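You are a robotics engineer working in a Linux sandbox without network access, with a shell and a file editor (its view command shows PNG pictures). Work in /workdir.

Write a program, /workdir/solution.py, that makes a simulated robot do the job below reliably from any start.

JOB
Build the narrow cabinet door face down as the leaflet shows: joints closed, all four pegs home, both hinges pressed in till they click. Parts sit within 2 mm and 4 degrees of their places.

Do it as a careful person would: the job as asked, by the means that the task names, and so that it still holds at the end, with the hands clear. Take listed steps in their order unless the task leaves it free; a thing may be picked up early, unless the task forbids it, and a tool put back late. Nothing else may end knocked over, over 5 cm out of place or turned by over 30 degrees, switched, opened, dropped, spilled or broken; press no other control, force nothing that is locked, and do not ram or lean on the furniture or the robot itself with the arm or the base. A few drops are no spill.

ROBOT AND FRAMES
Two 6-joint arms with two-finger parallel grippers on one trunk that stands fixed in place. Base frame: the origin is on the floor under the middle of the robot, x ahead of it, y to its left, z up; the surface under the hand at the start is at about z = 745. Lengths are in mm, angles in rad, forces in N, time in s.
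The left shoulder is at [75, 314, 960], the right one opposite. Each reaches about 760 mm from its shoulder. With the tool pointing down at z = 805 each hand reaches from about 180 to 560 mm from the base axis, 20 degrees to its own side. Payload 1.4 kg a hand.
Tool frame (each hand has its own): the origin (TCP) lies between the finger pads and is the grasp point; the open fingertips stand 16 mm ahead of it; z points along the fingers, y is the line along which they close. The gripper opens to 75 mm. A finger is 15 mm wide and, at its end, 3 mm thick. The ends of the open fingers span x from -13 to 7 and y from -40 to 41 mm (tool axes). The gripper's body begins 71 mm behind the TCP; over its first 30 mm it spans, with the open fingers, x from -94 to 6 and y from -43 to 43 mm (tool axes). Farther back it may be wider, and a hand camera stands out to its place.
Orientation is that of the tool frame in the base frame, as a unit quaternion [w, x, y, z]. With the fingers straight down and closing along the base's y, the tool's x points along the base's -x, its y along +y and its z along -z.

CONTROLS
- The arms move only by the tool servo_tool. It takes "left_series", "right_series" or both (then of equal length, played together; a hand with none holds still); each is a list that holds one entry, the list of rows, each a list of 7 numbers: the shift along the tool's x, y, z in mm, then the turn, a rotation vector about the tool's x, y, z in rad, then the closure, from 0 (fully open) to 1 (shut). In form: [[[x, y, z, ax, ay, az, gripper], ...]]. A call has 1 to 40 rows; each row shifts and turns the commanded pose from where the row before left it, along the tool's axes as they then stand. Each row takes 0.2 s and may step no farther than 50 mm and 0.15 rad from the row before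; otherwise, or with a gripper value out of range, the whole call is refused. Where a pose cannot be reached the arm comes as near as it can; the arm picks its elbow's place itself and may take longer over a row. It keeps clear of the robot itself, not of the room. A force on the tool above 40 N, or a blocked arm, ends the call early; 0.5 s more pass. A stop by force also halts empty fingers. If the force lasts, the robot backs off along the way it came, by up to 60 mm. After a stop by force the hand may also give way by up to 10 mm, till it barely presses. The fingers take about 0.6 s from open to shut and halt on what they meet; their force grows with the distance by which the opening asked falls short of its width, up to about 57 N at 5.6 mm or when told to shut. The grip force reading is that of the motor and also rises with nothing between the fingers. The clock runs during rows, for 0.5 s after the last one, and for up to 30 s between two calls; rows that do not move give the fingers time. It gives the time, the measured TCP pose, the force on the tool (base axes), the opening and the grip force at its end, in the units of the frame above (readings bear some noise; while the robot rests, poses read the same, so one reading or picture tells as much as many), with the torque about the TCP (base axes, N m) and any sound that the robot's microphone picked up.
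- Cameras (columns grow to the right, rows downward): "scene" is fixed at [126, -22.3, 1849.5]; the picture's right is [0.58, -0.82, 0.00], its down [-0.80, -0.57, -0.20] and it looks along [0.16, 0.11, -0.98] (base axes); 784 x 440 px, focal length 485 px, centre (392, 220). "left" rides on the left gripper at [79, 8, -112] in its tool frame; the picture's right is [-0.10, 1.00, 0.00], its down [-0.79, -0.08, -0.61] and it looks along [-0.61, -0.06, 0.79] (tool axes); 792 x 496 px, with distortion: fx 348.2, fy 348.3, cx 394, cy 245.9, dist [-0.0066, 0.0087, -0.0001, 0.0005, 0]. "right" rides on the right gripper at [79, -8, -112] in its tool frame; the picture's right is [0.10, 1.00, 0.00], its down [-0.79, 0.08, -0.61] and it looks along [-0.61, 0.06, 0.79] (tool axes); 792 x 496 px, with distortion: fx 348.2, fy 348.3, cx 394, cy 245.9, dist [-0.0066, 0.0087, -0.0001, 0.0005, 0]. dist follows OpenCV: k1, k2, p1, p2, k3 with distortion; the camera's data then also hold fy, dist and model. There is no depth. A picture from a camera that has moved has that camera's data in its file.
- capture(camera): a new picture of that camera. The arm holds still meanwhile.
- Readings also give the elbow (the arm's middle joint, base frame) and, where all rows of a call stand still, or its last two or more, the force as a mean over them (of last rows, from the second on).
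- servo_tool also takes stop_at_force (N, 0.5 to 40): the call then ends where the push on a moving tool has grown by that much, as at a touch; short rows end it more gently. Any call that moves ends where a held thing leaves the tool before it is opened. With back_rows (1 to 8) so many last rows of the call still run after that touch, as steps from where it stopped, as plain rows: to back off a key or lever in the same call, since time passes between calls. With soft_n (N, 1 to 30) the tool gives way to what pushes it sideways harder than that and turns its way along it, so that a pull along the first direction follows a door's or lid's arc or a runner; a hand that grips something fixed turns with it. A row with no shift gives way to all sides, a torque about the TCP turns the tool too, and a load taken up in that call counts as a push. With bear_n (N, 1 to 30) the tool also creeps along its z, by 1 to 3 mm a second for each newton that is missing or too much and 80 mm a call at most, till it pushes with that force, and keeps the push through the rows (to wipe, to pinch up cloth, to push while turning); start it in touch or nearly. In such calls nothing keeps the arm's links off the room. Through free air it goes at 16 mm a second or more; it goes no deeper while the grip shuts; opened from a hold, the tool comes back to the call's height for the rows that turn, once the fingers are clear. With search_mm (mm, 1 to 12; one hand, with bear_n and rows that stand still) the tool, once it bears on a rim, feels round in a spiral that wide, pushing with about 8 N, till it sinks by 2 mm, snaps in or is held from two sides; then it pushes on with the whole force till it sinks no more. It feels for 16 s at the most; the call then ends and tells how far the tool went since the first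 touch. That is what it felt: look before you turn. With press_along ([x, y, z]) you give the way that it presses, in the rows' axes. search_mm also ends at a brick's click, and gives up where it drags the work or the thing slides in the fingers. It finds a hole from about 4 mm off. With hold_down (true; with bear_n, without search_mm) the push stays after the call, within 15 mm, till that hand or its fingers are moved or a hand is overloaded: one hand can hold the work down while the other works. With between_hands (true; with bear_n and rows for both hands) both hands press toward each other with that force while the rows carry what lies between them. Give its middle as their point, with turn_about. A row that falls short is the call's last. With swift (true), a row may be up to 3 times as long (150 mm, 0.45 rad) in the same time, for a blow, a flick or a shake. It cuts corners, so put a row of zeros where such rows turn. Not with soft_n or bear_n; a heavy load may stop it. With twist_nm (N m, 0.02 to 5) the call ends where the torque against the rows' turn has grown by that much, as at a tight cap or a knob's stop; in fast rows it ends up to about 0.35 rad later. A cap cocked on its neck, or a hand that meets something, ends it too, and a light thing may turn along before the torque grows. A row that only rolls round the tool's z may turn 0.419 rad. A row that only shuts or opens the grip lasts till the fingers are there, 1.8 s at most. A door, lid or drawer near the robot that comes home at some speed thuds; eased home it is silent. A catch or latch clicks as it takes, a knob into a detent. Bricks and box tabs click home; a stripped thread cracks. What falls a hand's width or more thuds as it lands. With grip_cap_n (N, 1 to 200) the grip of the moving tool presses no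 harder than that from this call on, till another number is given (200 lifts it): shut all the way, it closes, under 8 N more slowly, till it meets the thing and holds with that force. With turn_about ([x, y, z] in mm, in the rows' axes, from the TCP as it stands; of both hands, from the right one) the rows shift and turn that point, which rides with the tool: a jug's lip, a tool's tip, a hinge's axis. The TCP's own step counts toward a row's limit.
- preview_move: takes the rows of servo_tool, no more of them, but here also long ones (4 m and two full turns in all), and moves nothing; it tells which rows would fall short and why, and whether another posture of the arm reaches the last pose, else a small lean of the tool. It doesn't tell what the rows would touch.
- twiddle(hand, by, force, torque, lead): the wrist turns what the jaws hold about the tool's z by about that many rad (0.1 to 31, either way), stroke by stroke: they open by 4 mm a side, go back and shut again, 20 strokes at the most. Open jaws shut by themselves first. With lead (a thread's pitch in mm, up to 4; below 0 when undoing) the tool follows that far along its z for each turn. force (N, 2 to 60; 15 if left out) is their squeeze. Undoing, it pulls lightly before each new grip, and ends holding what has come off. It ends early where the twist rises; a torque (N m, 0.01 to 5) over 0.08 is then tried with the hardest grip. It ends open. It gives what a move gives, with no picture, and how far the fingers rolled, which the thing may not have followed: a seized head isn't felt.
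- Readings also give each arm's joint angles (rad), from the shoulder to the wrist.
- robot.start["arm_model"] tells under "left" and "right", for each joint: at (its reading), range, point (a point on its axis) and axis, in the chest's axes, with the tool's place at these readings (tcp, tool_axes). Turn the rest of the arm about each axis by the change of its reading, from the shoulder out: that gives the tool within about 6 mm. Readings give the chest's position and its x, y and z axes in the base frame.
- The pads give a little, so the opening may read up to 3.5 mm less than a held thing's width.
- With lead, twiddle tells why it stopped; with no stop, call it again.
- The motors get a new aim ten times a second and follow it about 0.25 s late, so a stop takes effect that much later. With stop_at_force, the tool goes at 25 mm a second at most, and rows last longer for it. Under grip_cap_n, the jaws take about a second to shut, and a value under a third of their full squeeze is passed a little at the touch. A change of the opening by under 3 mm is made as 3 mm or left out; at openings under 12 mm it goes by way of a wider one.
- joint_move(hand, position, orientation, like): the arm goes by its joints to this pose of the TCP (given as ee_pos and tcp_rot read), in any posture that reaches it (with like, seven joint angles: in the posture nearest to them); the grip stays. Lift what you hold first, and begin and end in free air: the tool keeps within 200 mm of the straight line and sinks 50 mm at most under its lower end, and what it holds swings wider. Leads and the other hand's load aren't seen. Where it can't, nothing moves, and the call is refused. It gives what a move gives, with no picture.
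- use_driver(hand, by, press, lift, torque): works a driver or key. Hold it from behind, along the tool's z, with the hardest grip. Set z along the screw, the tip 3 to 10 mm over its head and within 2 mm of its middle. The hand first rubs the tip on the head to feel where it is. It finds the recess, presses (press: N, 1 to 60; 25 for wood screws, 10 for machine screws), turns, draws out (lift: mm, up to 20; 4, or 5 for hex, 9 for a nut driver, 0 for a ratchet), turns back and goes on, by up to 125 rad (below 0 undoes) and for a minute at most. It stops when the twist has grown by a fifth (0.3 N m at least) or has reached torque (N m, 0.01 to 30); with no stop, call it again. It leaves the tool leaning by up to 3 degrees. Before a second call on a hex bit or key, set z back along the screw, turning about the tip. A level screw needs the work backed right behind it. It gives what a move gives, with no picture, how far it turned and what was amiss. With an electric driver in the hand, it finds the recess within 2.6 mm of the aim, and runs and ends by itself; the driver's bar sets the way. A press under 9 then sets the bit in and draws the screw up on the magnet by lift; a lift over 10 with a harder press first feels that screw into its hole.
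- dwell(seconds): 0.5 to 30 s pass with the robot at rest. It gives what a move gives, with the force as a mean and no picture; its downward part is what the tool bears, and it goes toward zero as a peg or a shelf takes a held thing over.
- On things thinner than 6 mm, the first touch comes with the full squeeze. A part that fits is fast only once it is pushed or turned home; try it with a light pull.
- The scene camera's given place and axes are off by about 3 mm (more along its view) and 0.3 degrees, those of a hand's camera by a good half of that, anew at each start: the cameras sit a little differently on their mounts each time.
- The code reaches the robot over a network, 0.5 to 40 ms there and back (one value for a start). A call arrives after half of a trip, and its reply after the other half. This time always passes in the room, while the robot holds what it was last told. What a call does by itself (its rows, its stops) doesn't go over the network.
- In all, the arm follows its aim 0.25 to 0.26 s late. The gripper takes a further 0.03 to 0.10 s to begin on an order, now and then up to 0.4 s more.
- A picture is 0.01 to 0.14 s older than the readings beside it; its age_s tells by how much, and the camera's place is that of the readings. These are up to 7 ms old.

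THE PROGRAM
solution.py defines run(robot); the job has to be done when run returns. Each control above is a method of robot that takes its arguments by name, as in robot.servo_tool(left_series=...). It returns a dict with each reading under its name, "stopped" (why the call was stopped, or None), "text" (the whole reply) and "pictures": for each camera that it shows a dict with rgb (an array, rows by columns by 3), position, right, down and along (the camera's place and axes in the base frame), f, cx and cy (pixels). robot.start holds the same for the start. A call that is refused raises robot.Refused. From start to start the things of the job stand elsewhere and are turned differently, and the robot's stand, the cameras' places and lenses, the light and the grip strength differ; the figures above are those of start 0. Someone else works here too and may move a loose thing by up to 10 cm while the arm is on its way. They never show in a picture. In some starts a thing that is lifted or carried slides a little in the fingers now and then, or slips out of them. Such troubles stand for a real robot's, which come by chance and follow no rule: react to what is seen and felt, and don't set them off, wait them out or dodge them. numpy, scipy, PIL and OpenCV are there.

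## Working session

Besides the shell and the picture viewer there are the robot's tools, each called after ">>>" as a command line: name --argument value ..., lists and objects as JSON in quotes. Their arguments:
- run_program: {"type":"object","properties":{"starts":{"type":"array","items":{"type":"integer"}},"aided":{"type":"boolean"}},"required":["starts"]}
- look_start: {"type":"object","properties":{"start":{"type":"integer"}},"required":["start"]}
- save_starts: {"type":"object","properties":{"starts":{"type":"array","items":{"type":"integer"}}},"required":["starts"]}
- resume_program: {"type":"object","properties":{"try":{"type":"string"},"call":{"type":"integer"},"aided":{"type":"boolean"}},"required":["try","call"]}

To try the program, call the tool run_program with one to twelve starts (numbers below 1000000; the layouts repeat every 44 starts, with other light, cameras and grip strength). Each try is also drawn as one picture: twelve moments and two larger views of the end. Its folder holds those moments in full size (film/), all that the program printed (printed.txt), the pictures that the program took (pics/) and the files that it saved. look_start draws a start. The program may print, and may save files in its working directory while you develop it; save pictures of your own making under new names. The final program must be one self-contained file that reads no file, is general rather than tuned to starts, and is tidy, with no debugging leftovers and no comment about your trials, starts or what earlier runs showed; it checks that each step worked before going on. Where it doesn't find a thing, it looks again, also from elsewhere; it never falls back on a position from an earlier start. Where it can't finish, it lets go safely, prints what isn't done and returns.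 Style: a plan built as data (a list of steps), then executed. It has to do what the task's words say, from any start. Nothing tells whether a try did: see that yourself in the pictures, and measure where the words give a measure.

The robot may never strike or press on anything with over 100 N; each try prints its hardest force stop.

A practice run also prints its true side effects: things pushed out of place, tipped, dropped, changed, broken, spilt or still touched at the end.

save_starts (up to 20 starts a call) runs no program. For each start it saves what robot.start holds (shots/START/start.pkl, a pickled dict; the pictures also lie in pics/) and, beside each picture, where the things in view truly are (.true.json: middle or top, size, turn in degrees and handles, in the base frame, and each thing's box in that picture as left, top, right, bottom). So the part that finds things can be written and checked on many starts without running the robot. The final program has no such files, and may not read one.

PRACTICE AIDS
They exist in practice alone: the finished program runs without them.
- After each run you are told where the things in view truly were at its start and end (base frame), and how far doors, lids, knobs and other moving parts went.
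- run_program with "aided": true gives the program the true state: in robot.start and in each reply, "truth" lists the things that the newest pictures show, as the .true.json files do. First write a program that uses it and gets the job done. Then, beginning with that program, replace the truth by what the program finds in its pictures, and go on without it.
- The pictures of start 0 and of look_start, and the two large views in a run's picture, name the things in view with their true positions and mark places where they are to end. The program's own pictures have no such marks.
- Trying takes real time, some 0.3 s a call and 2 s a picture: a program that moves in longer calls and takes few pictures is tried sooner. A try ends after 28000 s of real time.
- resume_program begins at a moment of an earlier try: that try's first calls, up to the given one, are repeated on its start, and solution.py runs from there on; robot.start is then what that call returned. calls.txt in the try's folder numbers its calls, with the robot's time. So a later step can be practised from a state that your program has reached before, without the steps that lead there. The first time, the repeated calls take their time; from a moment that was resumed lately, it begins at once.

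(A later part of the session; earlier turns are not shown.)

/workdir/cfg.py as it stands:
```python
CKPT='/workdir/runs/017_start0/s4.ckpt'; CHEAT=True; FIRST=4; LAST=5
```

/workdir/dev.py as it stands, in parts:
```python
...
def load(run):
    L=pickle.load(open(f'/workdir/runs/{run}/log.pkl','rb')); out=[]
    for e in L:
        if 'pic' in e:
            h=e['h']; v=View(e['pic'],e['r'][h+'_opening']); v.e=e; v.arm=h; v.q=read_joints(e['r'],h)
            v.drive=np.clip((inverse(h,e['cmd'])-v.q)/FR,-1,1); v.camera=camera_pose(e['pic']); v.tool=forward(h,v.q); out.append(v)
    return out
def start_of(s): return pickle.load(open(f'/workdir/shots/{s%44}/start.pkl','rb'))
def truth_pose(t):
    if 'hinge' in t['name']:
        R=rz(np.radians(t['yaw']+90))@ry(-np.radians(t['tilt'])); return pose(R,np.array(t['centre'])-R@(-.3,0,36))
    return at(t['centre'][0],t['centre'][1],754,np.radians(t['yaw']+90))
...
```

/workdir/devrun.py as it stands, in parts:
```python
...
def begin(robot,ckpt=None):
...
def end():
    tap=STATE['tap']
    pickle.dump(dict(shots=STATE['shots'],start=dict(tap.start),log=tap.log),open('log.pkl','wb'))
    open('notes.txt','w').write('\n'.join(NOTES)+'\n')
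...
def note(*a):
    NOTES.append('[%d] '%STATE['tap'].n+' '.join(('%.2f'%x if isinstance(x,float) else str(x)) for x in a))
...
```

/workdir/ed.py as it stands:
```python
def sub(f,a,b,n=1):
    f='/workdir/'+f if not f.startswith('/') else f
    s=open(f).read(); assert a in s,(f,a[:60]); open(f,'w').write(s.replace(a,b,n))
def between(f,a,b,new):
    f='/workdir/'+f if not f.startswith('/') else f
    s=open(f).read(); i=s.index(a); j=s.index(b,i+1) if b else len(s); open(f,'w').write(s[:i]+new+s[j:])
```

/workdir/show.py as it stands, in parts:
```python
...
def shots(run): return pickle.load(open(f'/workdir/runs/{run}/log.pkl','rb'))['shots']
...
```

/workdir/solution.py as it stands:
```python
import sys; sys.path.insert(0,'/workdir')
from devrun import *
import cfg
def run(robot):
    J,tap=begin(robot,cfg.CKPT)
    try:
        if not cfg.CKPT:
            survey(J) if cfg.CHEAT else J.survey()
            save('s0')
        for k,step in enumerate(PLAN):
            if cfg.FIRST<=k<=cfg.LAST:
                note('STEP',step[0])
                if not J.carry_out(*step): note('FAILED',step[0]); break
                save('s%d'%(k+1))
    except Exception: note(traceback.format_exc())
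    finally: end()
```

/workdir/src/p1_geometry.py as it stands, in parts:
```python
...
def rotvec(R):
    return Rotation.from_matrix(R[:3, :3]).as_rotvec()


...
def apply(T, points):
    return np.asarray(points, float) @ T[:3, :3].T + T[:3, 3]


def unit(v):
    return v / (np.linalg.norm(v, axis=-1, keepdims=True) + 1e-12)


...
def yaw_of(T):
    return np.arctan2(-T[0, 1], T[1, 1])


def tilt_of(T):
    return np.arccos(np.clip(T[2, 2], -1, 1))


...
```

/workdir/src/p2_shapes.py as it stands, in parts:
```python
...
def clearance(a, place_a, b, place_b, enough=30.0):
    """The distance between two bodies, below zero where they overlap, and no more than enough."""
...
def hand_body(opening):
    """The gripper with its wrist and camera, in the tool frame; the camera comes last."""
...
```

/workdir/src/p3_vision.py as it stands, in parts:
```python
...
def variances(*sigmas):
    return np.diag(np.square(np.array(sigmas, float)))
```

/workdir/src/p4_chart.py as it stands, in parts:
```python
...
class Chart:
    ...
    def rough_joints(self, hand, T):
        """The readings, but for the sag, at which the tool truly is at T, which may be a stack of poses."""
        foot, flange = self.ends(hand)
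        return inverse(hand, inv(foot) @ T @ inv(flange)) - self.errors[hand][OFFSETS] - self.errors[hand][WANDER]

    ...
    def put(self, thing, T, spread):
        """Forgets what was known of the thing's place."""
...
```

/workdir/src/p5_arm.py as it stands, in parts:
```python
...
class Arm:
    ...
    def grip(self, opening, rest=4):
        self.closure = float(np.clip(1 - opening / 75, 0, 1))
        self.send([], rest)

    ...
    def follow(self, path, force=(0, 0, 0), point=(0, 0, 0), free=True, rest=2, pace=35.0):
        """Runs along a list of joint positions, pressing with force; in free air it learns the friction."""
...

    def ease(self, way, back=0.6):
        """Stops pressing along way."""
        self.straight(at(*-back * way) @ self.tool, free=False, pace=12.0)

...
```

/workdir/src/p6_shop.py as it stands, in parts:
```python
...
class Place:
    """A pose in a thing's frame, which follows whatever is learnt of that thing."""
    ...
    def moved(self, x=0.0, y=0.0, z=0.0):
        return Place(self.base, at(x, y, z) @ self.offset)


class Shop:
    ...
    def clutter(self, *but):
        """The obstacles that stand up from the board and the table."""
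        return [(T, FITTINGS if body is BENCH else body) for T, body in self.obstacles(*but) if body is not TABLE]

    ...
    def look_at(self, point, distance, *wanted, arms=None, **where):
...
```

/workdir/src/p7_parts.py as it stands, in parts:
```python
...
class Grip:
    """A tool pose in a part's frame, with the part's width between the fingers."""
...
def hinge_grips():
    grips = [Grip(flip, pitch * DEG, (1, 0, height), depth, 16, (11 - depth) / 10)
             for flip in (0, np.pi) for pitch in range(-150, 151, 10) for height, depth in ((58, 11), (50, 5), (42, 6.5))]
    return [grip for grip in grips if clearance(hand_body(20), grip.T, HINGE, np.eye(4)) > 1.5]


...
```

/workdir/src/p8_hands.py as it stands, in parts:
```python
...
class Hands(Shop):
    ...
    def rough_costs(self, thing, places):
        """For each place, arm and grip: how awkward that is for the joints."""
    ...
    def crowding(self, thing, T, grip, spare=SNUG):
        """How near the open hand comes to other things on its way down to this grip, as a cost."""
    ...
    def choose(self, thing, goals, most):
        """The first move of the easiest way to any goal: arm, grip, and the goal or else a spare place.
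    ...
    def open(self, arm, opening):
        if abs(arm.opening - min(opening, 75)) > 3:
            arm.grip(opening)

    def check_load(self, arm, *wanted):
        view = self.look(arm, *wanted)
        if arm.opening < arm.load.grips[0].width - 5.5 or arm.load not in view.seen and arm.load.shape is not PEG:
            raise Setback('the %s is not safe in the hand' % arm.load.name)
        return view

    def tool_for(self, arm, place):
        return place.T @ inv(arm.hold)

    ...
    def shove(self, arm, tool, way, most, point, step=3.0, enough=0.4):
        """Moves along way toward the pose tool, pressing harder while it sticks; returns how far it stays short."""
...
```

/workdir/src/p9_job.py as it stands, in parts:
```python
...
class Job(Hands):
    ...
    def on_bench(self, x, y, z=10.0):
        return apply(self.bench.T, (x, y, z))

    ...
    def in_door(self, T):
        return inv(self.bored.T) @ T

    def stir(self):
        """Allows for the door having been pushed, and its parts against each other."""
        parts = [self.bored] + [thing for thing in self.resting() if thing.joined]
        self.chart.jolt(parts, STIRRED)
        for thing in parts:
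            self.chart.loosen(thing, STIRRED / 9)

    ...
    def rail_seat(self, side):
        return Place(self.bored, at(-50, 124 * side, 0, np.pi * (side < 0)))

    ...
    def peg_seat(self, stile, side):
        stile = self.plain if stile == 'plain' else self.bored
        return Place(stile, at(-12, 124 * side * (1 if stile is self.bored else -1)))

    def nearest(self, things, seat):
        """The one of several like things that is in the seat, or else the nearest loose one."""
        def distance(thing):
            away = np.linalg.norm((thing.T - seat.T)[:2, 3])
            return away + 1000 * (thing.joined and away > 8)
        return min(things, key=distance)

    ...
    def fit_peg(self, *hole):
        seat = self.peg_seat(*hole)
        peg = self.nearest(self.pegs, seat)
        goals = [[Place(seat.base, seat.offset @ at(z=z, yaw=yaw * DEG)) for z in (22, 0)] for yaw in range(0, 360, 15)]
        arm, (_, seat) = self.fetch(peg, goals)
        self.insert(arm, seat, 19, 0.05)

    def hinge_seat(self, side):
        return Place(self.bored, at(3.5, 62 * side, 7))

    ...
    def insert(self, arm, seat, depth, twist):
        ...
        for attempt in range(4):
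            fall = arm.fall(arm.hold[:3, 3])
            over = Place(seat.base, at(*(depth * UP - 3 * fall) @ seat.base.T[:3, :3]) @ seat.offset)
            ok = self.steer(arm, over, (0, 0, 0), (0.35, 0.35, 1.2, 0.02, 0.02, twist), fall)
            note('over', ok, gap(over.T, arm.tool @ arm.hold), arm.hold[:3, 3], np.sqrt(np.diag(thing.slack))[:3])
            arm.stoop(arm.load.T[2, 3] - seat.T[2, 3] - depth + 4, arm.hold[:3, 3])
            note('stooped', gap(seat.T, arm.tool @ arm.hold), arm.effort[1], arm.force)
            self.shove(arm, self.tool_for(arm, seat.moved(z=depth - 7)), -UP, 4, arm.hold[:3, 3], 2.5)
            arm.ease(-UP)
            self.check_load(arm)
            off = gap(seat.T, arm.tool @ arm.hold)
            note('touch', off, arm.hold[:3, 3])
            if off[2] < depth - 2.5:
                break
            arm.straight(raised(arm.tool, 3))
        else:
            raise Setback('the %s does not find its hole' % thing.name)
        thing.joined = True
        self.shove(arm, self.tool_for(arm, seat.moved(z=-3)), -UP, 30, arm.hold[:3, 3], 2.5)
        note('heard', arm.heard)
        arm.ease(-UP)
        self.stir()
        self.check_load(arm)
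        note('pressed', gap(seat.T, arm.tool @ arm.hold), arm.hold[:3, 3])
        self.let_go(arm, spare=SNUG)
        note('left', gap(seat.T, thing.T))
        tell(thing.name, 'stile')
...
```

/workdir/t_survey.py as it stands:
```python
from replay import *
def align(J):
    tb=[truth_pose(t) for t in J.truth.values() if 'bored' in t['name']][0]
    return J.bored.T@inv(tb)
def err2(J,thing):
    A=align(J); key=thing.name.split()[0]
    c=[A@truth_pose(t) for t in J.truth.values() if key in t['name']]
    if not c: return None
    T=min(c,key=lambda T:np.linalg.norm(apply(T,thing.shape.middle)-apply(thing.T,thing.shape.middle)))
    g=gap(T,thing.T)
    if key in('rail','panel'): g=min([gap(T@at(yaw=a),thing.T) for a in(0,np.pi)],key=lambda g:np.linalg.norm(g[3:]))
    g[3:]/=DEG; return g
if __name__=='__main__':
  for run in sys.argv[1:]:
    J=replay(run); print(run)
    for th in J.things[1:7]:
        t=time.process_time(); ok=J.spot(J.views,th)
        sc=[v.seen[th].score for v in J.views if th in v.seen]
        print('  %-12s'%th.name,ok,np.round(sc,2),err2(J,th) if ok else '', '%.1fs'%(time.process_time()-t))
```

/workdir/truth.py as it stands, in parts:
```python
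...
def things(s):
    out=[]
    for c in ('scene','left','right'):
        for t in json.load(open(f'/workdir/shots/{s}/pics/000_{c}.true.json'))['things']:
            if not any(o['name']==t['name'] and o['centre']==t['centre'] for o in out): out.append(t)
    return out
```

```bash
cd /workdir; tail -n +91 runs/020_start0/notes.txt | cut -c1-150; cat > /tmp/exp.py <<'EOF'
import sys; sys.path.insert(0,'/workdir')
from devrun import *
def run(robot):
    J,tap=begin(robot,'/workdir/runs/020_start0/s6.ckpt')
    try:
        for side in (1,-1):
            J.look_at(apply(J.plain.T,(-12,124*side,19)),175,toward=UP)
        for y,z in ((-90,60),(10,60),(120,60),(60,150)):
            try: J.look_at(J.on_bench(52+0.6*z,y,z),185,toward=unit(np.array([-.8,0,.6])))
            except Setback as e: note(e)
    except Exception: note(traceback.format_exc())
    finally: end()
EOF
cp solution.py stub.py; cp /tmp/exp.py solution.py; grep ckpt runs/020_start0/notes.txt
```

```text
[424] shove 4.52 11.32 [ 0.8  0.6 -4.5 -0.3 -0.8  0.1] [0.29 0.14 0.  ] [ 3.37  0.4  -8.03]
[425] shove 3.91 16.28 [ 1.4  0.7 -3.9 -0.8 -2.1 -0. ] [0.29 0.14 0.  ] [  2.01  -0.41 -12.31]
[426] shove 4.33 16.28 [ 1.3  0.8 -4.3  1.5 -4.4  0.3] [0.5  0.23 0.  ] [  3.29   0.52 -16.43]
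[427] shove 4.61 16.28 [ 0.8  0.6 -4.6  1.7 -4.5  0.4] [0.69 0.36 0.  ] [  4.36   1.22 -17.47]
[428] shove 4.64 22.97 [ 1.4  1.  -4.6  0.8 -2.8  0.4] [0.34 0.18 0.  ] [  0.21  -1.22 -21.15]
[429] shove 4.15 22.97 [ 1.1  1.  -4.1  2.  -4.1 -1.8] [0.56 0.32 0.  ] [  3.65   0.47 -23.87]
[430] shove 3.63 22.97 [ 1.6  1.3 -3.6  3.4 -5.3  9.8] [0.72 0.47 0.  ] [  2.74   0.26 -23.19]
[431] shove 3.63 22.97 [ 1.3  0.9 -3.6  1.7 -4.5 11.3] [0.95 0.66 0.  ] [  2.69   0.8  -23.77]
[432] shove 2.96 22.97 [ 1.7  1.1 -3.   3.7 -8.4 10.4] [1.15 0.79 0.  ] [  4.5    2.29 -24.33]
[433] shove 3.79 22.97 [ 1.   0.1 -3.8 -4.5  0.3  2.5] [1.4  0.96 0.  ] [  0.31   0.31 -20.79]
[434] shove 3.34 32.01 [  1.6   0.7  -3.3   2.6 -10.    2.7] [0.7  0.48 0.  ] [  3.57   0.73 -24.55]
[434] heard 
[436] pressed [ 0.72  0.25  0.39 -0.    0.01  0.  ] [ 2.03  0.03 40.18]
[439] left [ 0.84  0.57  0.72 -0.    0.01  0.  ]
[439] TRUTH boredsti [505, 45, 763] y0 t0; plainsti [405, 46, 763] y180 t0; walnupeg [451, 326, 772] y0 t0; walnupeg [493, -79, 775] y3 t0; walnupeg [
[439] ckpt s6 call 439
[317] ckpt s5 call 317
[439] ckpt s6 call 439
```

>>> resume_program --try "020_start0" --call 439 --aided true

```text
start 0: the program ran to its end; ended at 714 s after 18 calls; force stops 0; side effects: none; picture: runs/021_start0/film.png
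truly, at the start (base frame, mm): bored stile middle [501.0, 46.0, 763.0], turned -90.0 degrees; plain stile middle [367.0, 427.0, 763.0], turned -6.0 degrees; door rail middle [266.0, -87.0, 763.0], turned -81.0 degrees; door rail middle [310.0, -289.0, 763.0], turned 90.0 degrees; raised door panel middle [455.0, -239.0, 760.0], turned -90.0 degrees; walnut peg middle [451.0, 326.0, 772.0], turned -90.0 degrees; walnut peg middle [451.0, 281.0, 772.0], turned -90.0 degrees; walnut peg middle [501.0, 326.0, 772.0], turned -90.0 degrees; walnut peg middle [501.0, 281.0, 772.0], turned -90.0 degrees; press-in hinge middle [290.0, 304.0, 790.0], turned -90.0 degrees; press-in hinge middle [224.0, 250.0, 760.0], turned -89.0 degrees; door layout board middle [488.0, 46.0, 756.0], turned -90.0 degrees; cabinet door leaflet middle [651.0, 46.0, 887.0], turned -90.0 degrees
truly, at the end (base frame, mm): bored stile middle [505.0, 45.0, 763.0], turned -90.0 degrees; plain stile middle [405.0, 46.0, 763.0], turned 90.0 degrees; door rail middle [456.0, 170.0, 763.0], turned -90.0 degrees; door rail middle [455.0, -78.0, 763.0], turned 90.0 degrees; raised door panel middle [457.0, 47.0, 760.0], turned -90.0 degrees; walnut peg middle [493.0, -79.0, 775.0], turned -87.0 degrees; walnut peg middle [494.0, 169.0, 775.0], turned -75.0 degrees; press-in hinge middle [223.0, 250.0, 760.0], turned -89.0 degrees; cabinet door leaflet middle [651.0, 46.0, 887.0], turned -90.0 degrees; door layout board middle [488.0, 46.0, 756.0], turned -90.0 degrees; folded orange t-shirt middle [404.0, -531.0, 774.0], turned -89.0 degrees; folded orange t-shirt middle [412.0, -528.0, 754.0], turned -91.0 degrees
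```

```bash
cd /workdir; cp stub.py solution.py; cat runs/021_start0/notes.txt; python3 show.py 021_start0 -l 0 999; rm -f v/a.png; python3 show.py 021_start0 441 445 449 453 455 457 -c 2 -p
```

```text
441 r bor:0.95 pla:0.92
445 l bor:0.77 pla:0.78
449 r 
453 l 
455 l 
457 l 
```

View /workdir/v/a.png

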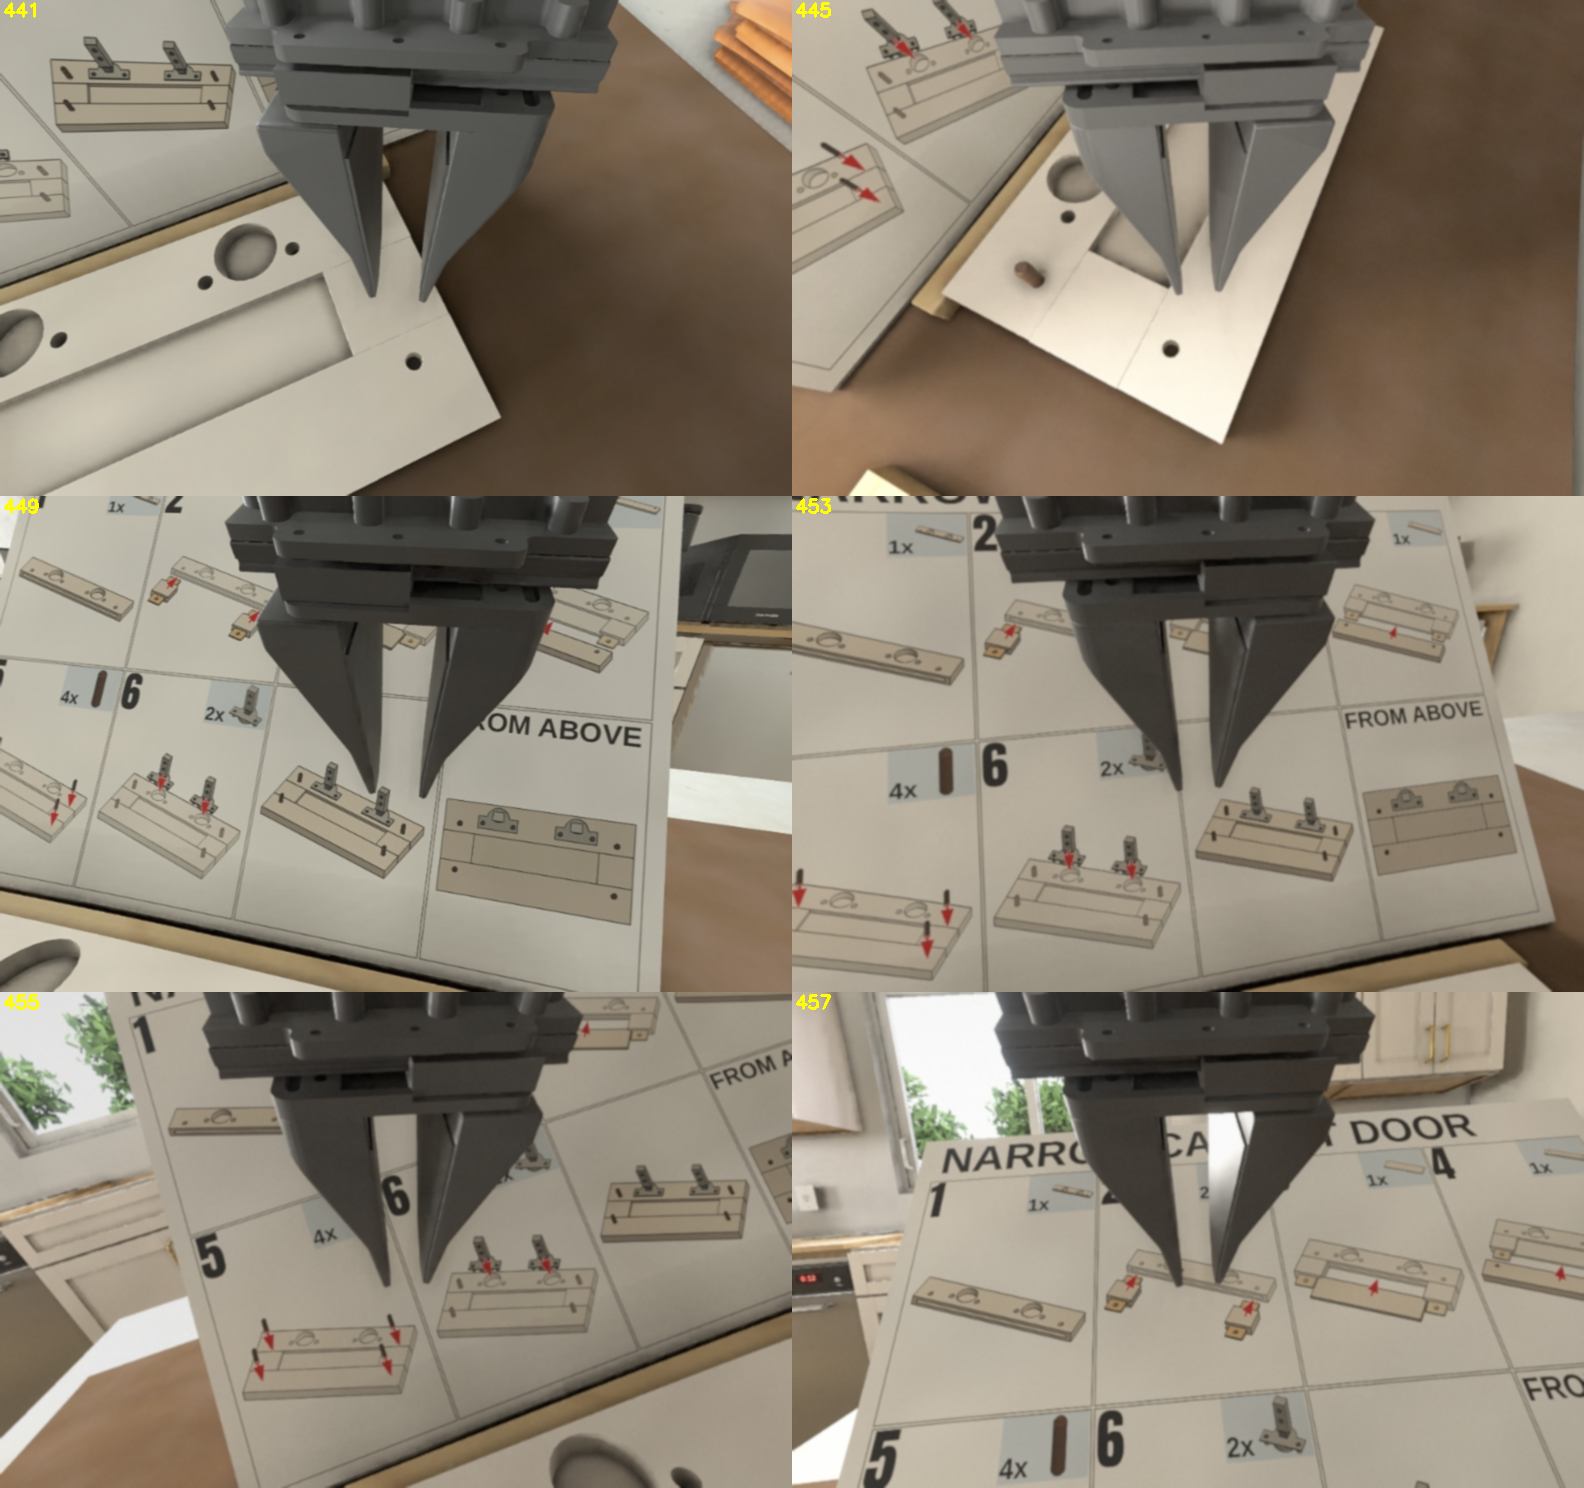

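```bash
cd /workdir; python3 - <<'EOF'
from show import *
S={s['n']:s for s in shots('021_start0')}
def crop(n,x0,y0,x1,y1,sc,g=1.0):
    im=cv2.imdecode(S[n]['pic']['rgb'],1)[::-1,::-1,::-1][y0:y1,x0:x1]
    return cv2.resize((255*(im/255.)**g).astype(np.uint8),None,fx=sc,fy=sc,interpolation=cv2.INTER_LANCZOS4)
a=crop(441,44,30,244,140,7); b=crop(441,393,341,433,381,10,.5); c=crop(445,359,329,399,369,10,.5); d=crop(441,215,215,315,255,10,.7)[:,:600]
cv2.imwrite('v/a.png',np.vstack([a,np.hstack([b,c,d])]))
EOF
```

```text
(no output)
```

View /workdir/v/a.png

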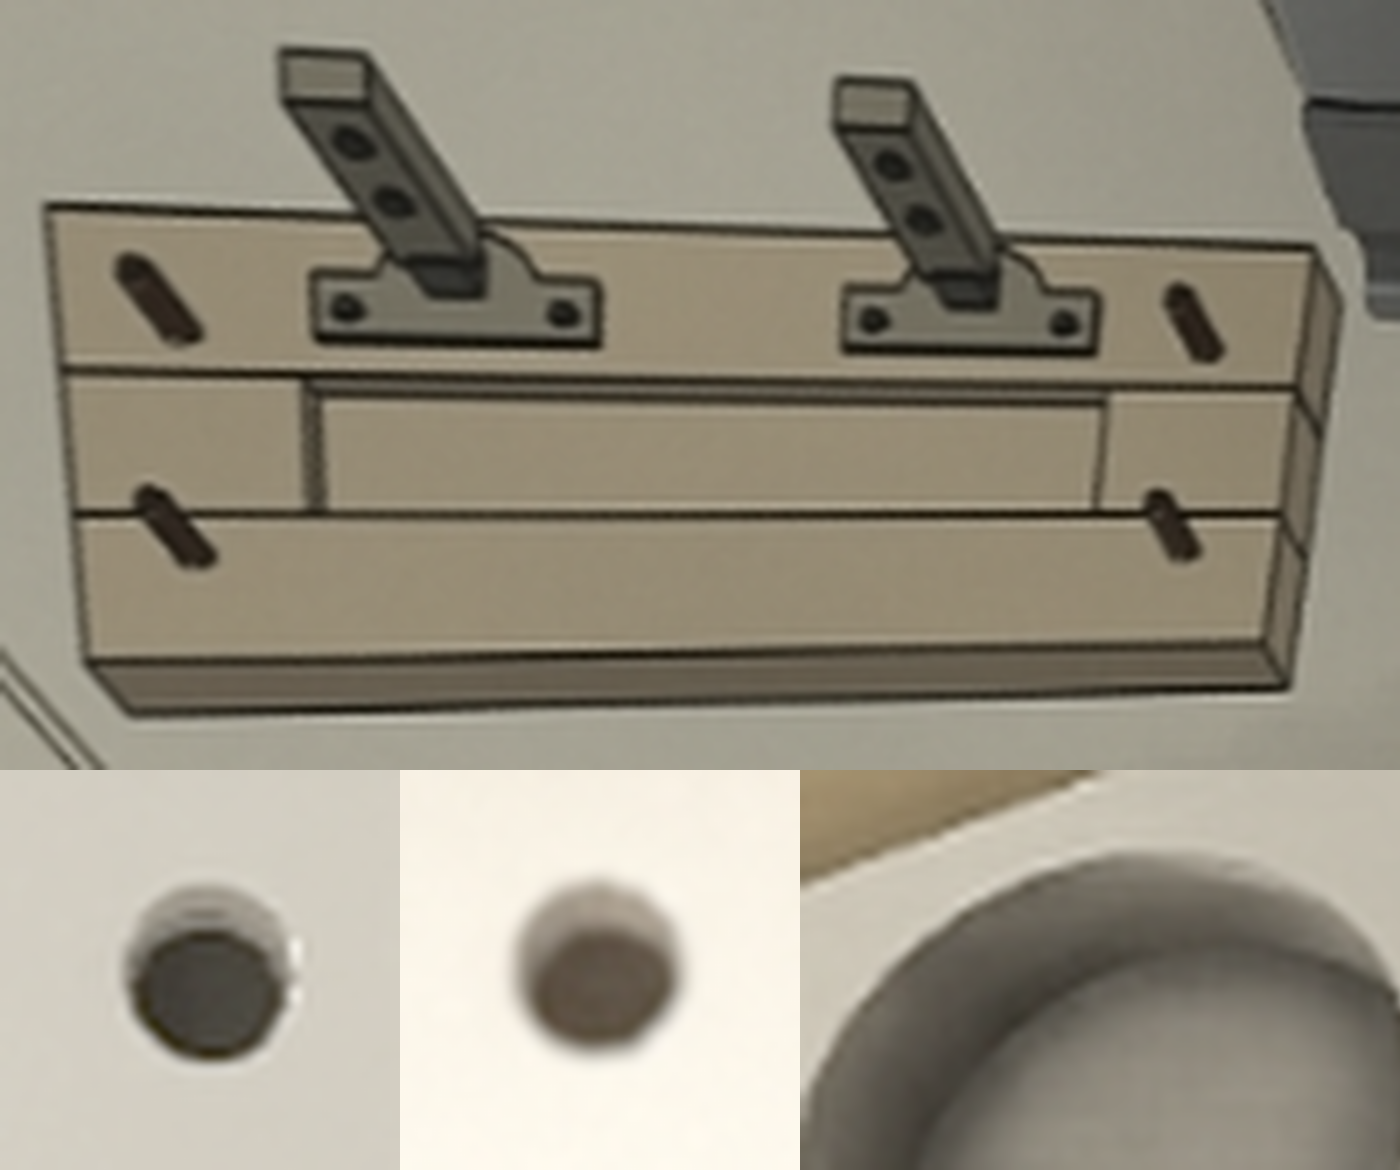

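```bash
cd /workdir; cat > /tmp/e1.py <<'EOF'
from ed import *
f='src/p9_job.py'
sub(f,"(1 if stile is self.bored else -1)))","(1 if stile is self.bored else -1), 3))")
sub(f,"for z in (22, 0)] for yaw","for z in (20, 0)] for yaw")
sub(f,"self.insert(arm, seat, 19, 0.05)","self.insert(arm, seat, 16, 0.05)")
between(f,"        self.shove(arm, self.tool_for(arm, seat.moved(z=-3)), -UP, 30","        arm.ease(-UP)\n        self.stir()\n        self.check_load(arm)\n        note('pressed'",'''        self.shove(arm, self.tool_for(arm, seat.moved(z=-2)), -UP, 4, arm.hold[:3, 3], 3.0)
        for force in (8, 12, 16, 20, 24, 28):
            arm.press(force, arm.hold[:3, 3])
            note('press', force, gap(seat.T, arm.tool @ arm.hold), arm.force, arm.heard, arm.reply['text'][-150:] if 'lick' in arm.reply['text'] else '', list(arm.reply) if 'lick' in arm.reply['text'] else '')
            if 'lick' in arm.reply['text'] or thing.shape is PEG:
                break
''')
sub('src/p5_arm.py','''    def ease(self''','''    def press(self, force, point):
        """Bears down with force from where the tool stands."""
        self.follow([self.q + self.give] * 4, -UP * force, point, free=False, rest=3)

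    def ease(self''')
EOF
PYTHONPATH=/workdir python3 /tmp/e1.py; echo "CKPT='/workdir/runs/020_start0/s6.ckpt'; CHEAT=True; FIRST=8; LAST=9" > cfg.py
```

```text
(no output)
```

>>> resume_program --try "020_start0" --call 439 --aided true

```text
start 0: the program ran to its end; ended at 685 s after 8 calls; force stops 0; side effects: none; picture: runs/022_start0/film.png
truly, at the start (base frame, mm): bored stile middle [501.0, 46.0, 763.0], turned -90.0 degrees; plain stile middle [367.0, 427.0, 763.0], turned -6.0 degrees; door rail middle [266.0, -87.0, 763.0], turned -81.0 degrees; door rail middle [310.0, -289.0, 763.0], turned 90.0 degrees; raised door panel middle [455.0, -239.0, 760.0], turned -90.0 degrees; walnut peg middle [451.0, 326.0, 772.0], turned -90.0 degrees; walnut peg middle [451.0, 281.0, 772.0], turned -90.0 degrees; walnut peg middle [501.0, 326.0, 772.0], turned -90.0 degrees; walnut peg middle [501.0, 281.0, 772.0], turned -90.0 degrees; press-in hinge middle [290.0, 304.0, 790.0], turned -90.0 degrees; press-in hinge middle [224.0, 250.0, 760.0], turned -89.0 degrees; door layout board middle [488.0, 46.0, 756.0], turned -90.0 degrees; cabinet door leaflet middle [651.0, 46.0, 887.0], turned -90.0 degrees
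truly, at the end (base frame, mm): bored stile middle [505.0, 45.0, 763.0], turned -90.0 degrees; plain stile middle [405.0, 46.0, 763.0], turned 90.0 degrees; door rail middle [456.0, 170.0, 763.0], turned -90.0 degrees; door rail middle [455.0, -78.0, 763.0], turned 90.0 degrees; raised door panel middle [457.0, 47.0, 760.0], turned -90.0 degrees; walnut peg middle [451.0, 326.0, 772.0], turned -90.0 degrees; walnut peg middle [493.0, -79.0, 775.0], turned -87.0 degrees; walnut peg middle [501.0, 326.0, 772.0], turned -90.0 degrees; walnut peg middle [494.0, 169.0, 775.0], turned -75.0 degrees; press-in hinge middle [290.0, 304.0, 790.0], turned -90.0 degrees; press-in hinge middle [223.0, 250.0, 760.0], turned -89.0 degrees; door layout board middle [488.0, 46.0, 756.0], turned -90.0 degrees; cabinet door leaflet middle [651.0, 46.0, 887.0], turned -90.0 degrees
```

```bash
cd /workdir; cut -c1-400 runs/022_start0/notes.txt | head -70
```

```text
[439] STEP left hinge
[439] SETBACK left hinge: no grip takes the hinge to its place
[441] SETBACK left hinge: no grip takes the hinge to its place
[443] SETBACK left hinge: no grip takes the hinge to its place
[445] SETBACK left hinge: no grip takes the hinge to its place
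[447] FAILED left hinge
```

```bash
cd /workdir; cat > off.py <<'EOF'
from devrun import *
import devrun
class Dummy:
    start={}; Refused=Exception
def ck(path): return begin(Dummy(),'/workdir/runs/'+path+'.ckpt')[0]
EOF
cat > /tmp/t.py <<'EOF'
from off import *
J=ck('020_start0/s6')
for h in J.hinges:
    print(J.in_door(h.T)[:3,3],yaw_of(h.T)/DEG,tilt_of(h.T)/DEG)
    c=J.rough_costs(h,[h.T])[0]; n=len(h.grips)
    ok=np.flatnonzero(np.isfinite(c)); print(len(ok),[(k//n,round(J.crowding(h,h.T,h.grips[k%n]),1)) for k in ok][:40])
seat=J.hinge_seat(1); c=J.rough_costs(h,[seat.T,seat.moved(z=16).T]).max(0); ok=np.flatnonzero(np.isfinite(c)); print(len(ok),[(k//n,round(J.crowding(h,seat.T,h.grips[k%n]),1)) for k in ok])
for k in ok[:12]:
    g=h.grips[k%n]; print(rotvec((seat.T@g.T)[:3,:3]@DOWN)/DEG,[round(clearance(hand_body(25),seat.T@g.T,b,T,12),1) for T,b in J.clutter(h)])
EOF
PYTHONPATH=. python3 /tmp/t.py
```

```text
Traceback (most recent call last):
  File "/tmp/t.py", line 1, in <module>
    from off import *
  File "/workdir/off.py", line 1, in <module>
    from devrun import *
  File "/workdir/devrun.py", line 6, in <module>
    import p9_job as M
  File "/workdir/src/p9_job.py", line 1, in <module>
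    from p8_hands import *
  File "/workdir/src/p8_hands.py", line 1, in <module>
    from p7_parts import *
  File "/workdir/src/p7_parts.py", line 1, in <module>
    from p6_shop import *
  File "/workdir/src/p6_shop.py", line 1, in <module>
    from p5_arm import *
  File "/workdir/src/p5_arm.py", line 1, in <module>
    from p4_chart import *
  File "/workdir/src/p4_chart.py", line 1, in <module>
    from p3_vision import *
  File "/workdir/src/p3_vision.py", line 1, in <module>
    from p2_shapes import *
  File "/workdir/src/p2_shapes.py", line 1, in <module>
    from p1_geometry import *
  File "/workdir/src/p1_geometry.py", line 8, in <module>
    import cv2
ModuleNotFoundError: No module named 'cv2'
```

```bash
cd /workdir; python3 - < /tmp/t.py
```

```text
[-214.92  257.98   -0.58] -0.9719119903898783 1.5661921158080405
22 [(np.int64(1), inf), (np.int64(1), inf), (np.int64(1), inf), (np.int64(1), inf), (np.int64(1), inf), (np.int64(1), inf), (np.int64(1), np.float64(0.2)), (np.int64(1), np.float64(0.3)), (np.int64(1), np.float64(0.8)), (np.int64(1), 0.0), (np.int64(1), 0.0), (np.int64(1), 0.0), (np.int64(1), 0.0), (np.int64(1), 0.0), (np.int64(1), 0.0), (np.int64(1), 0.0), (np.int64(1), 0.0), (np.int64(1), 0.0), (np.int64(1), 0.0), (np.int64(1), 0.0), (np.int64(1), 0.0), (np.int64(1), 0.0)]
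[-250.52  203.82   22.64] 0.5460800609984646 116.99138135396346
1 [(np.int64(1), inf)]
24 [(np.int64(0), inf), (np.int64(0), np.float64(0.2)), (np.int64(0), np.float64(0.1)), (np.int64(0), np.float64(0.6)), (np.int64(0), 0.0), (np.int64(0), 0.0), (np.int64(0), 0.0), (np.int64(1), inf), (np.int64(1), np.float64(0.2)), (np.int64(1), np.float64(0.1)), (np.int64(1), np.float64(0.6)), (np.int64(1), 0.0), (np.int64(1), 0.0), (np.int64(1), 0.0), (np.int64(1), 0.0), (np.int64(1), 0.0), (np.int64(1), 0.0), (np.int64(1), 0.0), (np.int64(1), 0.0), (np.int64(1), 0.0), (np.int64(1), 0.0), (np.int64(1), 0.0), (np.int64(1), 0.0), (np.int64(1), 0.0)]
[ -0.33 -70.01  -0.52] [12, 12, 12, 12, 12, np.float64(-7.8), 12, 12, 12, 12, 12, 12, 12, 12]
[ -0.28 -60.01  -0.54] [12, 12, 12, 12, 12, np.float64(8.3), 12, 12, 12, 12, 12, 12, 12, 12]
[ -0.28 -60.01  -0.54] [12, 12, 12, 12, 12, np.float64(9.7), 12, 12, 12, 12, 12, 12, 12, 12]
[ -0.28 -60.01  -0.54] [12, 12, 12, 12, 12, np.float64(5.3), 12, 12, 12, 12, 12, 12, 12, 12]
[ -0.23 -50.01  -0.55] [12, 12, 12, 12, 12, 12, 12, 12, 12, 12, 12, 12, 12, 12]
[ -0.23 -50.01  -0.55] [12, 12, 12, 12, 12, 12, 12, 12, 12, 12, 12, 12, 12, 12]
[ -0.23 -50.01  -0.55] [12, 12, 12, 12, 12, 12, 12, 12, 12, 12, 12, 12, 12, 12]
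[ -0.33 -70.01  -0.52] [12, 12, 12, 12, 12, np.float64(-7.8), 12, 12, 12, 12, 12, 12, 12, 12]
[ -0.28 -60.01  -0.54] [12, 12, 12, 12, 12, np.float64(8.3), 12, 12, 12, 12, 12, 12, 12, 12]
[ -0.28 -60.01  -0.54] [12, 12, 12, 12, 12, np.float64(9.7), 12, 12, 12, 12, 12, 12, 12, 12]
[ -0.28 -60.01  -0.54] [12, 12, 12, 12, 12, np.float64(5.3), 12, 12, 12, 12, 12, 12, 12, 12]
[ -0.23 -50.01  -0.55] [12, 12, 12, 12, 12, 12, 12, 12, 12, 12, 12, 12, 12, 12]
```

```bash
cd /workdir; python3 - <<'EOF'
from off import *
J=ck('020_start0/s6'); h=J.hinges[1]
print(h.T[:3,3], apply(h.T,h.shape.corners)[:,2].min())
for g in h.grips:
    T=h.T@g.T
    if T[2,2]<-0.6 and T[0,0]<0: print((apply(inv(h.T),apply(T,FINGERTIP))).round(0),(rotvec(T[:3,:3]@DOWN)/DEG).round(0),apply(T,hand_body(0).corners)[:,2].min().round(1),J.chart.rough_joints('left',T),J.crowding(h,h.T,g))
import collections
print(collections.Counter((round(np.degrees(np.arctan2(g.T[0,2],-g.T[2,2]))),round(g.T[1,1])) for g in h.grips))
EOF
```

```text
[270.58 249.84 776.65] 739.0708754401429
[-10.  -0.  58.] [  0. -47.   1.] 737.4 [ 0.72  1.05  3.34 -1.85  0.53  0.58] inf
[-4. -0. 50.] [  0. -47.   1.] 746.2 [ 0.68  0.47  3.33 -1.27  0.51  0.55] inf
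[-5.  0. 42.] [  0. -47.   1.] 748.5 [ 0.63  0.32  3.3  -1.12  0.47  0.51] inf
[-10.   0.  59.] [  0. -37.   1.] 737.5 [ 0.54  0.01  3.21 -0.58  0.34  0.49] inf
[-4. -0. 51.] [  0. -37.   1.] 746.8 [ 0.52 -0.14  3.18 -0.41  0.33  0.47] inf
[-5.  0. 43.] [  0. -37.   1.] 749.0 [ 0.48 -0.13  3.15 -0.4   0.31  0.44] inf
[-9.  0. 61.] [  0. -27.   1.] 738.0 [ 0.42 -0.06  3.06 -0.23  0.21  0.43] inf
[-4.  0. 51.] [  0. -27.   1.] 747.6 [ 0.4  -0.13  3.02 -0.12  0.21  0.41] inf
[-5.  0. 44.] [  0. -27.   1.] 749.7 [ 0.38 -0.11  3.   -0.11  0.2   0.39] inf
[-9. -0. 63.] [  0. -17.   1.] 739.0 [0.34 0.02 2.9  0.01 0.12 0.37] inf
[-3. -0. 52.] [  0. -17.   1.] 748.6 [ 0.33 -0.02  2.86  0.08  0.12  0.36] inf
Counter({(120, 1): 3, (110, 1): 3, (100, 1): 3, (90, 1): 3, (80, 1): 3, (70, 1): 3, (60, 1): 3, (50, 1): 3, (40, 1): 3, (30, 1): 3, (20, 1): 3, (10, 1): 3, (0, 1): 3, (-10, 1): 3, (-20, 1): 3, (-30, 1): 3, (-40, 1): 3, (-50, 1): 3, (-60, 1): 3, (-70, 1): 3, (-80, 1): 3, (-90, 1): 3, (-130, -1): 3, (-120, -1): 3, (-110, -1): 3, (-100, -1): 3, (-90, -1): 3, (-80, -1): 3, (-70, -1): 3, (-60, -1): 3, (-50, -1): 3, (-40, -1): 3, (-30, -1): 3, (-20, -1): 3, (-10, -1): 3, (0, -1): 3, (10, -1): 3, (20, -1): 3, (30, -1): 3, (40, -1): 3, (50, -1): 3, (60, -1): 3, (70, -1): 3, (80, -1): 3, (90, -1): 3, (130, 1): 2, (-100, 1): 2, (-140, -1): 2, (100, -1): 2, (140, 1): 1})
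```

```bash
cd /workdir; cat truth.py; cat t_plan.py; ls shots/0 shots/0/pics; python3 - <<'EOF'
import json,glob
print(json.load(open('shots/0/pics/000_scene.true.json'))[:1] if isinstance(json.load(open('shots/0/pics/000_scene.true.json')),list) else list(json.load(open('shots/0/pics/000_scene.true.json')))[:5])
EOF
```

```text
import json,pickle,numpy as np
def things(s):
    out=[]
    for c in ('scene','left','right'):
        for t in json.load(open(f'/workdir/shots/{s}/pics/000_{c}.true.json'))['things']:
            if not any(o['name']==t['name'] and o['centre']==t['centre'] for o in out): out.append(t)
    return out
from t_survey import *
for run in sys.argv[1:]:
    J=replay(run); print(run)
    for th in [J.panel,*J.rails,J.plain,*J.hinges]:
        t=time.process_time(); ok=J.spot(J.views,th)
        sc=[v.seen[th].score for v in J.views if th in v.seen]
        print('  %-12s'%th.name,ok,np.round(sc,2),err2(J,th) if ok else '', '%.1fs'%(time.process_time()-t))
    for th,goals in ((J.rails[0],[[Place(J.bored,at(x,124)) for x in(-86,-50)]]),(J.plain,[[Place(J.bored,at(x,0,0,np.pi)) for x in(-135,-115)]]),(J.hinges[0],[[Place(J.bored,at(3.5,62,z)) for z in(20,7)]]),(J.hinges[1],[[Place(J.bored,at(3.5,-62,z)) for z in(20,7)]])):
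        if not th.known: continue
        t=time.process_time()
        try: a,g,tg,fin=J.choose(th,goals); print('   plan',th.name,a.hand,fin,tg[0].offset[:3,3],'tilt %.0f yaw %.0f'%(tilt_of(tg[0].offset)/DEG,yaw_of(tg[0].offset)/DEG),'%.1fs'%(time.process_time()-t))
        except Setback as e: print('   ',e,time.process_time()-t)
shots/0:
pics
start.pkl

shots/0/pics:
000_left.json
000_left.png
000_left.true.json
000_right.json
000_right.png
000_right.true.json
000_scene.json
000_scene.png
000_scene.true.json
['time_s', 'things']
```

```bash
cd /workdir; cat > t_plan.py <<'EOF'
"""plans every layout with the true places, teleporting"""
import sys,time
from off import *
from truth import things
from dev import start_of
class R:
    def __init__(s,st): s.start=st
def setup(s):
    J=Job(R(start_of(s))); T=things(s); S=variances(1,1,1,.01,.01,.01)
    bench=[t for t in T if 'layout' in t['name']][0]['centre']; B=at(bench[0]+13,bench[1],754)
    J.chart.put(J.bench,B,S); J.bench.known=True; J.chart.put(J.bored,B@at(5),S); J.bored.known=True
    for key,ths in (('plain',[J.plain]),('panel',[J.panel]),('rail',J.rails),('hinge',J.hinges)):
        for th,t in zip(ths,[t for t in T if key in t['name']]): J.chart.put(th,truth_pose(t),S); th.known=True
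    for p,(x,y) in zip(J.pegs,PEG_STORE): J.chart.put(p,B@at(x,y),S); p.known=True
    return J
def go(J,th,goals,final=None):
    if not th.known: return '?'
    out=''
    for k in range(5):
        try: a,g,tg,fin=J.choose(th,goals,3)
        except Setback: out+='FAIL(%s t%d y%d)'%(J.in_door(th.T)[:2,3].round(),tilt_of(th.T)/DEG,yaw_of(th.T)/DEG); tg=goals[0]; break
        out+=a.hand[0]
        if fin: out+='%d'%(np.arccos(-(tg[-1].T@g.T)[2,2])/DEG); break
        th.T=tg[1].T
    th.T=(final or tg[-1]).T; th.joined=True; return out
for s in map(int,sys.argv[1:]):
    J=setup(s); t=time.process_time(); out=[]
    for side in (1,-1):
        seat=J.rail_seat(side); c=[r for r in J.rails if r.known and not r.joined]
        out.append(go(J,J.nearest(c,seat),[[seat.moved(-32,-2*side),seat]]) if c else '?')
    out.append(go(J,J.panel,[[Place(J.bored,at(x,0,0,yaw)) for x in (-110,-72)] for yaw in (0,np.pi)],Place(J.bored,at(-50))))
    out.append(go(J,J.plain,[[Place(J.bored,at(x,0,0,np.pi)) for x in (-132,-116)]],Place(J.bored,at(-100,0,0,np.pi)))); out.append('|')
    if not J.plain.known: J.chart.put(J.plain,J.bored.T@at(-100,0,0,np.pi),np.eye(6)); J.plain.known=True
    for step in PLAN[4:8]:
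        seat=J.peg_seat(*step[3:]); out.append(go(J,J.nearest(J.pegs,seat),[[Place(seat.base,seat.offset@at(z=z,yaw=yaw*DEG)) for z in (20,0)] for yaw in range(0,360,15)]))
    out.append('|')
    for side in (1,-1):
        seat=J.hinge_seat(side); c=[r for r in J.hinges if r.known and not r.joined]
        out.append(go(J,J.nearest(c,seat),[[seat.moved(z=16),seat]]) if c else '?')
    print(s,J.bench.T[:2,3],' '.join(out),'%.0fs'%(time.process_time()-t),flush=True)
EOF
python3 - <<'EOF'
from ed import *
between('src/p7_parts.py','def hinge_grips','def peg_grips','''def hinge_grips():
    holds = ((58, 11), (58, 5), (66, 4), (50, 5), (42, 6.5), (34, 5))
    grips = [Grip(flip, pitch * DEG, (1, 0, height), depth, 16, (11 - depth) / 10)
             for flip in (0, np.pi) for pitch in range(-150, 151, 10) for height, depth in holds]
    return [grip for grip in grips if clearance(hand_body(20), grip.T, HINGE, np.eye(4)) > 1.5]


''')
EOF
export OMP_NUM_THREADS=1 OPENBLAS_NUM_THREADS=1; (python3 t_plan.py $(seq 0 21) > /tmp/a.txt 2>&1 &); timeout 560 python3 t_plan.py $(seq 22 43) > /tmp/b.txt 2>&1; sleep 10; cat /tmp/a.txt /tmp/b.txt
```

```text
0 [501.  46.] rl10 r10 r10 lr10 | l10 l29 l19 l10 | FAIL([-250.  205.] t117 y1) ll40 11s
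1 [451.  96.] FAIL([-259. -214.] t0 y-79) rr10 r10 lr10 | l0 l10 l10 l0 | l19 FAIL([-210.  301.] t105 y52) 10s
2 [562. 115.] l10 r19 rl10 ll0 | l19 l29 l19 l19 | ll19 lr50 11s
22 [501.  96.] l10 r10 r19 l10 | l10 l19 l10 l10 | ll19 FAIL([-232.  273.] t107 y-21) 11s
23 [451.  96.] ll10 l0 r10 l0 | l0 l10 l10 l0 | lr59 FAIL([-302.  174.] t96 y177) 12s
Traceback (most recent call last):
  File "/workdir/t_plan.py", line 27, in <module>
    J=setup(s); t=time.process_time(); out=[]
  File "/workdir/t_plan.py", line 10, in setup
    bench=[t for t in T if 'layout' in t['name']][0]['centre']; B=at(bench[0]+13,bench[1],754)
          ~~~~~~~~~~~~~~~~~~~~~~~~~~~~~~~~~~~~~~~^^^
IndexError: list index out of range
```

```bash
cd /workdir; python3 - <<'EOF'
from ed import *
sub('t_plan.py',"""bench=[t for t in T if 'layout' in t['name']][0]['centre']; B=at(bench[0]+13,bench[1],754)""","""bench=[np.array(t['centre'])+(d,0,0) for t in T for k,d in (('layout',13),('bored',0),('leaflet',-150)) if k in t['name']][0]; B=at(bench[0],bench[1],754)""")
EOF
export OMP_NUM_THREADS=1 OPENBLAS_NUM_THREADS=1; (python3 t_plan.py $(seq 0 21) > /tmp/a.txt 2>&1 &); timeout 560 python3 t_plan.py $(seq 22 43) > /tmp/b.txt 2>&1; sleep 15; cat /tmp/a.txt /tmp/b.txt
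```

```text
0 [501.  46.] rl10 r10 r10 lr10 | l10 l29 l19 l10 | FAIL([-250.  205.] t117 y1) ll40 11s
1 [451.  96.] FAIL([-259. -214.] t0 y-79) rr10 r10 lr10 | l0 l10 l10 l0 | l19 FAIL([-210.  301.] t105 y52) 11s
2 [561. 115.] l10 r19 rl10 ll0 | l19 l29 l19 l19 | ll19 lr50 12s
3 [551.  46.] rl10 r10 r29 lr10 | l19 l40 l29 l10 | lrl40 lr50 14s
4 [501.  96.] rl10 r0 r19 ll0 | l10 l19 l10 l10 | lrl29 ll40 16s
5 [451.  46.] l19 rr10 r10 lr0 | l0 l19 l10 l0 | l19 ll40 11s
6 [501. 146.] l10 r10 r29 l0 | l10 l19 l10 l10 | ll19 lrl40 17s
7 [500. -54.] rl10 r10 r0 lr0 | l10 r40 l29 l10 | l29 FAIL([-208.  279.] t105 y-9) 8s
8 [551.  96.] l10 r19 r29 l0 | l10 l29 l19 l10 | lrl40 lr50 15s
9 [461. 111.] l10 l19 r19 lr10 | l0 l19 l10 l0 | lrl19 lr40 20s
10 [600.  -4.] rl19 r19 r29 lr19 | l29 l50 l40 l19 | lr59 l59 9s
11 [455.  61.] rl10 l29 r10 lr10 | l0 l19 l10 l0 | lr50 FAIL([-185.  311.] t105 y50) 13s
12 [451.  96.] rl10 rr10 r10 lr10 | l0 l10 l10 l0 | l19 l10 11s
13 [500.  -4.] l10 r0 r10 lr0 | l10 l40 l29 l10 | lr50 lr50 12s
14 [501.  46.] rl10 r10 r10 ll0 | l10 l29 l19 l10 | lr50 lrl50 15s
15 [551.  96.] l10 r19 r29 l0 | l10 l29 l19 l10 | l29 l29 7s
16 [557. 108.] l10 rr19 r29 l19 | l10 l29 l19 l10 | lrl40 lr50 14s
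17 [607.  12.] l29 r19 r29 lr19 | l29 l50 l40 l19 | l50 l59 6s
18 [558.  -1.] rl10 r10 r19 lr10 | l19 l50 l29 l10 | lr50 lr40 11s
19 [550.  -4.] l29 r10 r19 lr10 | l19 l40 l29 l10 | lr50 lr40 11s
20 [559.   7.] l10 r10 r19 lr10 | l19 l40 l29 l10 | rl50 lr40 11s
21 [550.  -4.] r40 rr10 r19 lr10 | l19 l40 l29 l10 | rrl40 lr40 14s
1],754)
          ^^^^^^^^^^^^^^^^^^^^^^^^^^^^^^^^^^^^^^^^^^
IndexError: list index out of range
22 [501.  96.] l10 r10 r19 l10 | l10 l19 l10 l10 | ll19 FAIL([-232.  273.] t107 y-21) 11s
23 [451.  96.] ll10 l0 r10 l0 | l0 l10 l10 l0 | lr59 FAIL([-302.  174.] t96 y177) 13s
24 [501.  96.] l10 r0 r19 ll0 | l10 l19 l10 l10 | l19 lr50 11s
25 [601.  96.] l19 r29 rl19 l10 | l19 l40 l29 l19 | ll29 lr59 10s
26 [556.   3.] l29 r10 r19 lr10 | l19 l40 l29 l10 | l40 llr40 12s
27 [500. -54.] l0 rr10 r0 lr0 | l10 r40 l29 l10 | l29 lr50 10s
28 [501. 146.] rl10 r19 r29 l0 | l10 l19 l10 l10 | ll19 lr50 13s
29 [560.  99.] l10 rr19 r29 l0 | l19 l29 l19 l10 | ll29 l40 10s
30 [451. 146.] rl10 rl10 r19 l0 | l0 l10 l0 l0 | ll10 l0 13s
31 [501.  46.] rl10 r10 r10 lr10 | l10 l29 l19 l10 | l29 lr40 11s
32 [501.  96.] rl10 r10 r19 l10 | l10 l19 l10 l10 | l19 lr50 12s
33 [551.  46.] rl10 rr10 r29 lr10 | l19 l40 l29 l10 | l29 lr50 10s
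34 [559. 151.] rl10 r29 rl0 l0 | l19 l29 l10 l19 | l29 l29 8s
35 [550.  -4.] l10 r10 r19 lr10 | l19 l40 l29 l10 | l40 lr50 10s
36 [500.  -4.] rl10 rr10 r10 lr0 | l10 l40 l29 l10 | lrl40 lr50 16s
37 [460. -47.] r19 r0 r0 lr0 | l10 r29 l29 l0 | rl50 FAIL([-238.  262.] t105 y-71) 11s
38 [560. -42.] r40 r10 r10 l19 | l19 r50 l40 l10 | lrl50 lr40 13s
39 [500.  -4.] l10 rr10 r10 lr0 | l10 l40 l29 l10 | lrl40 lr40 14s
40 [550.  -4.] r40 r10 r19 l10 | l19 l40 l29 l10 | lr50 llr40 15s
41 [450.  -4.] rl10 rr10 r0 lr0 | l0 l29 l19 l0 | lrl29 FAIL([-208.  303.] t105 y45) 16s
42 [556. 107.] rl10 r19 r29 l0 | l10 l29 l19 l10 | ll19 FAIL([-242.  195.] t113 y1) 10s
43 [451.  96.] rl10 ? r10 lr10 | l0 l10 l10 l0 | l19 lr40 13s
```

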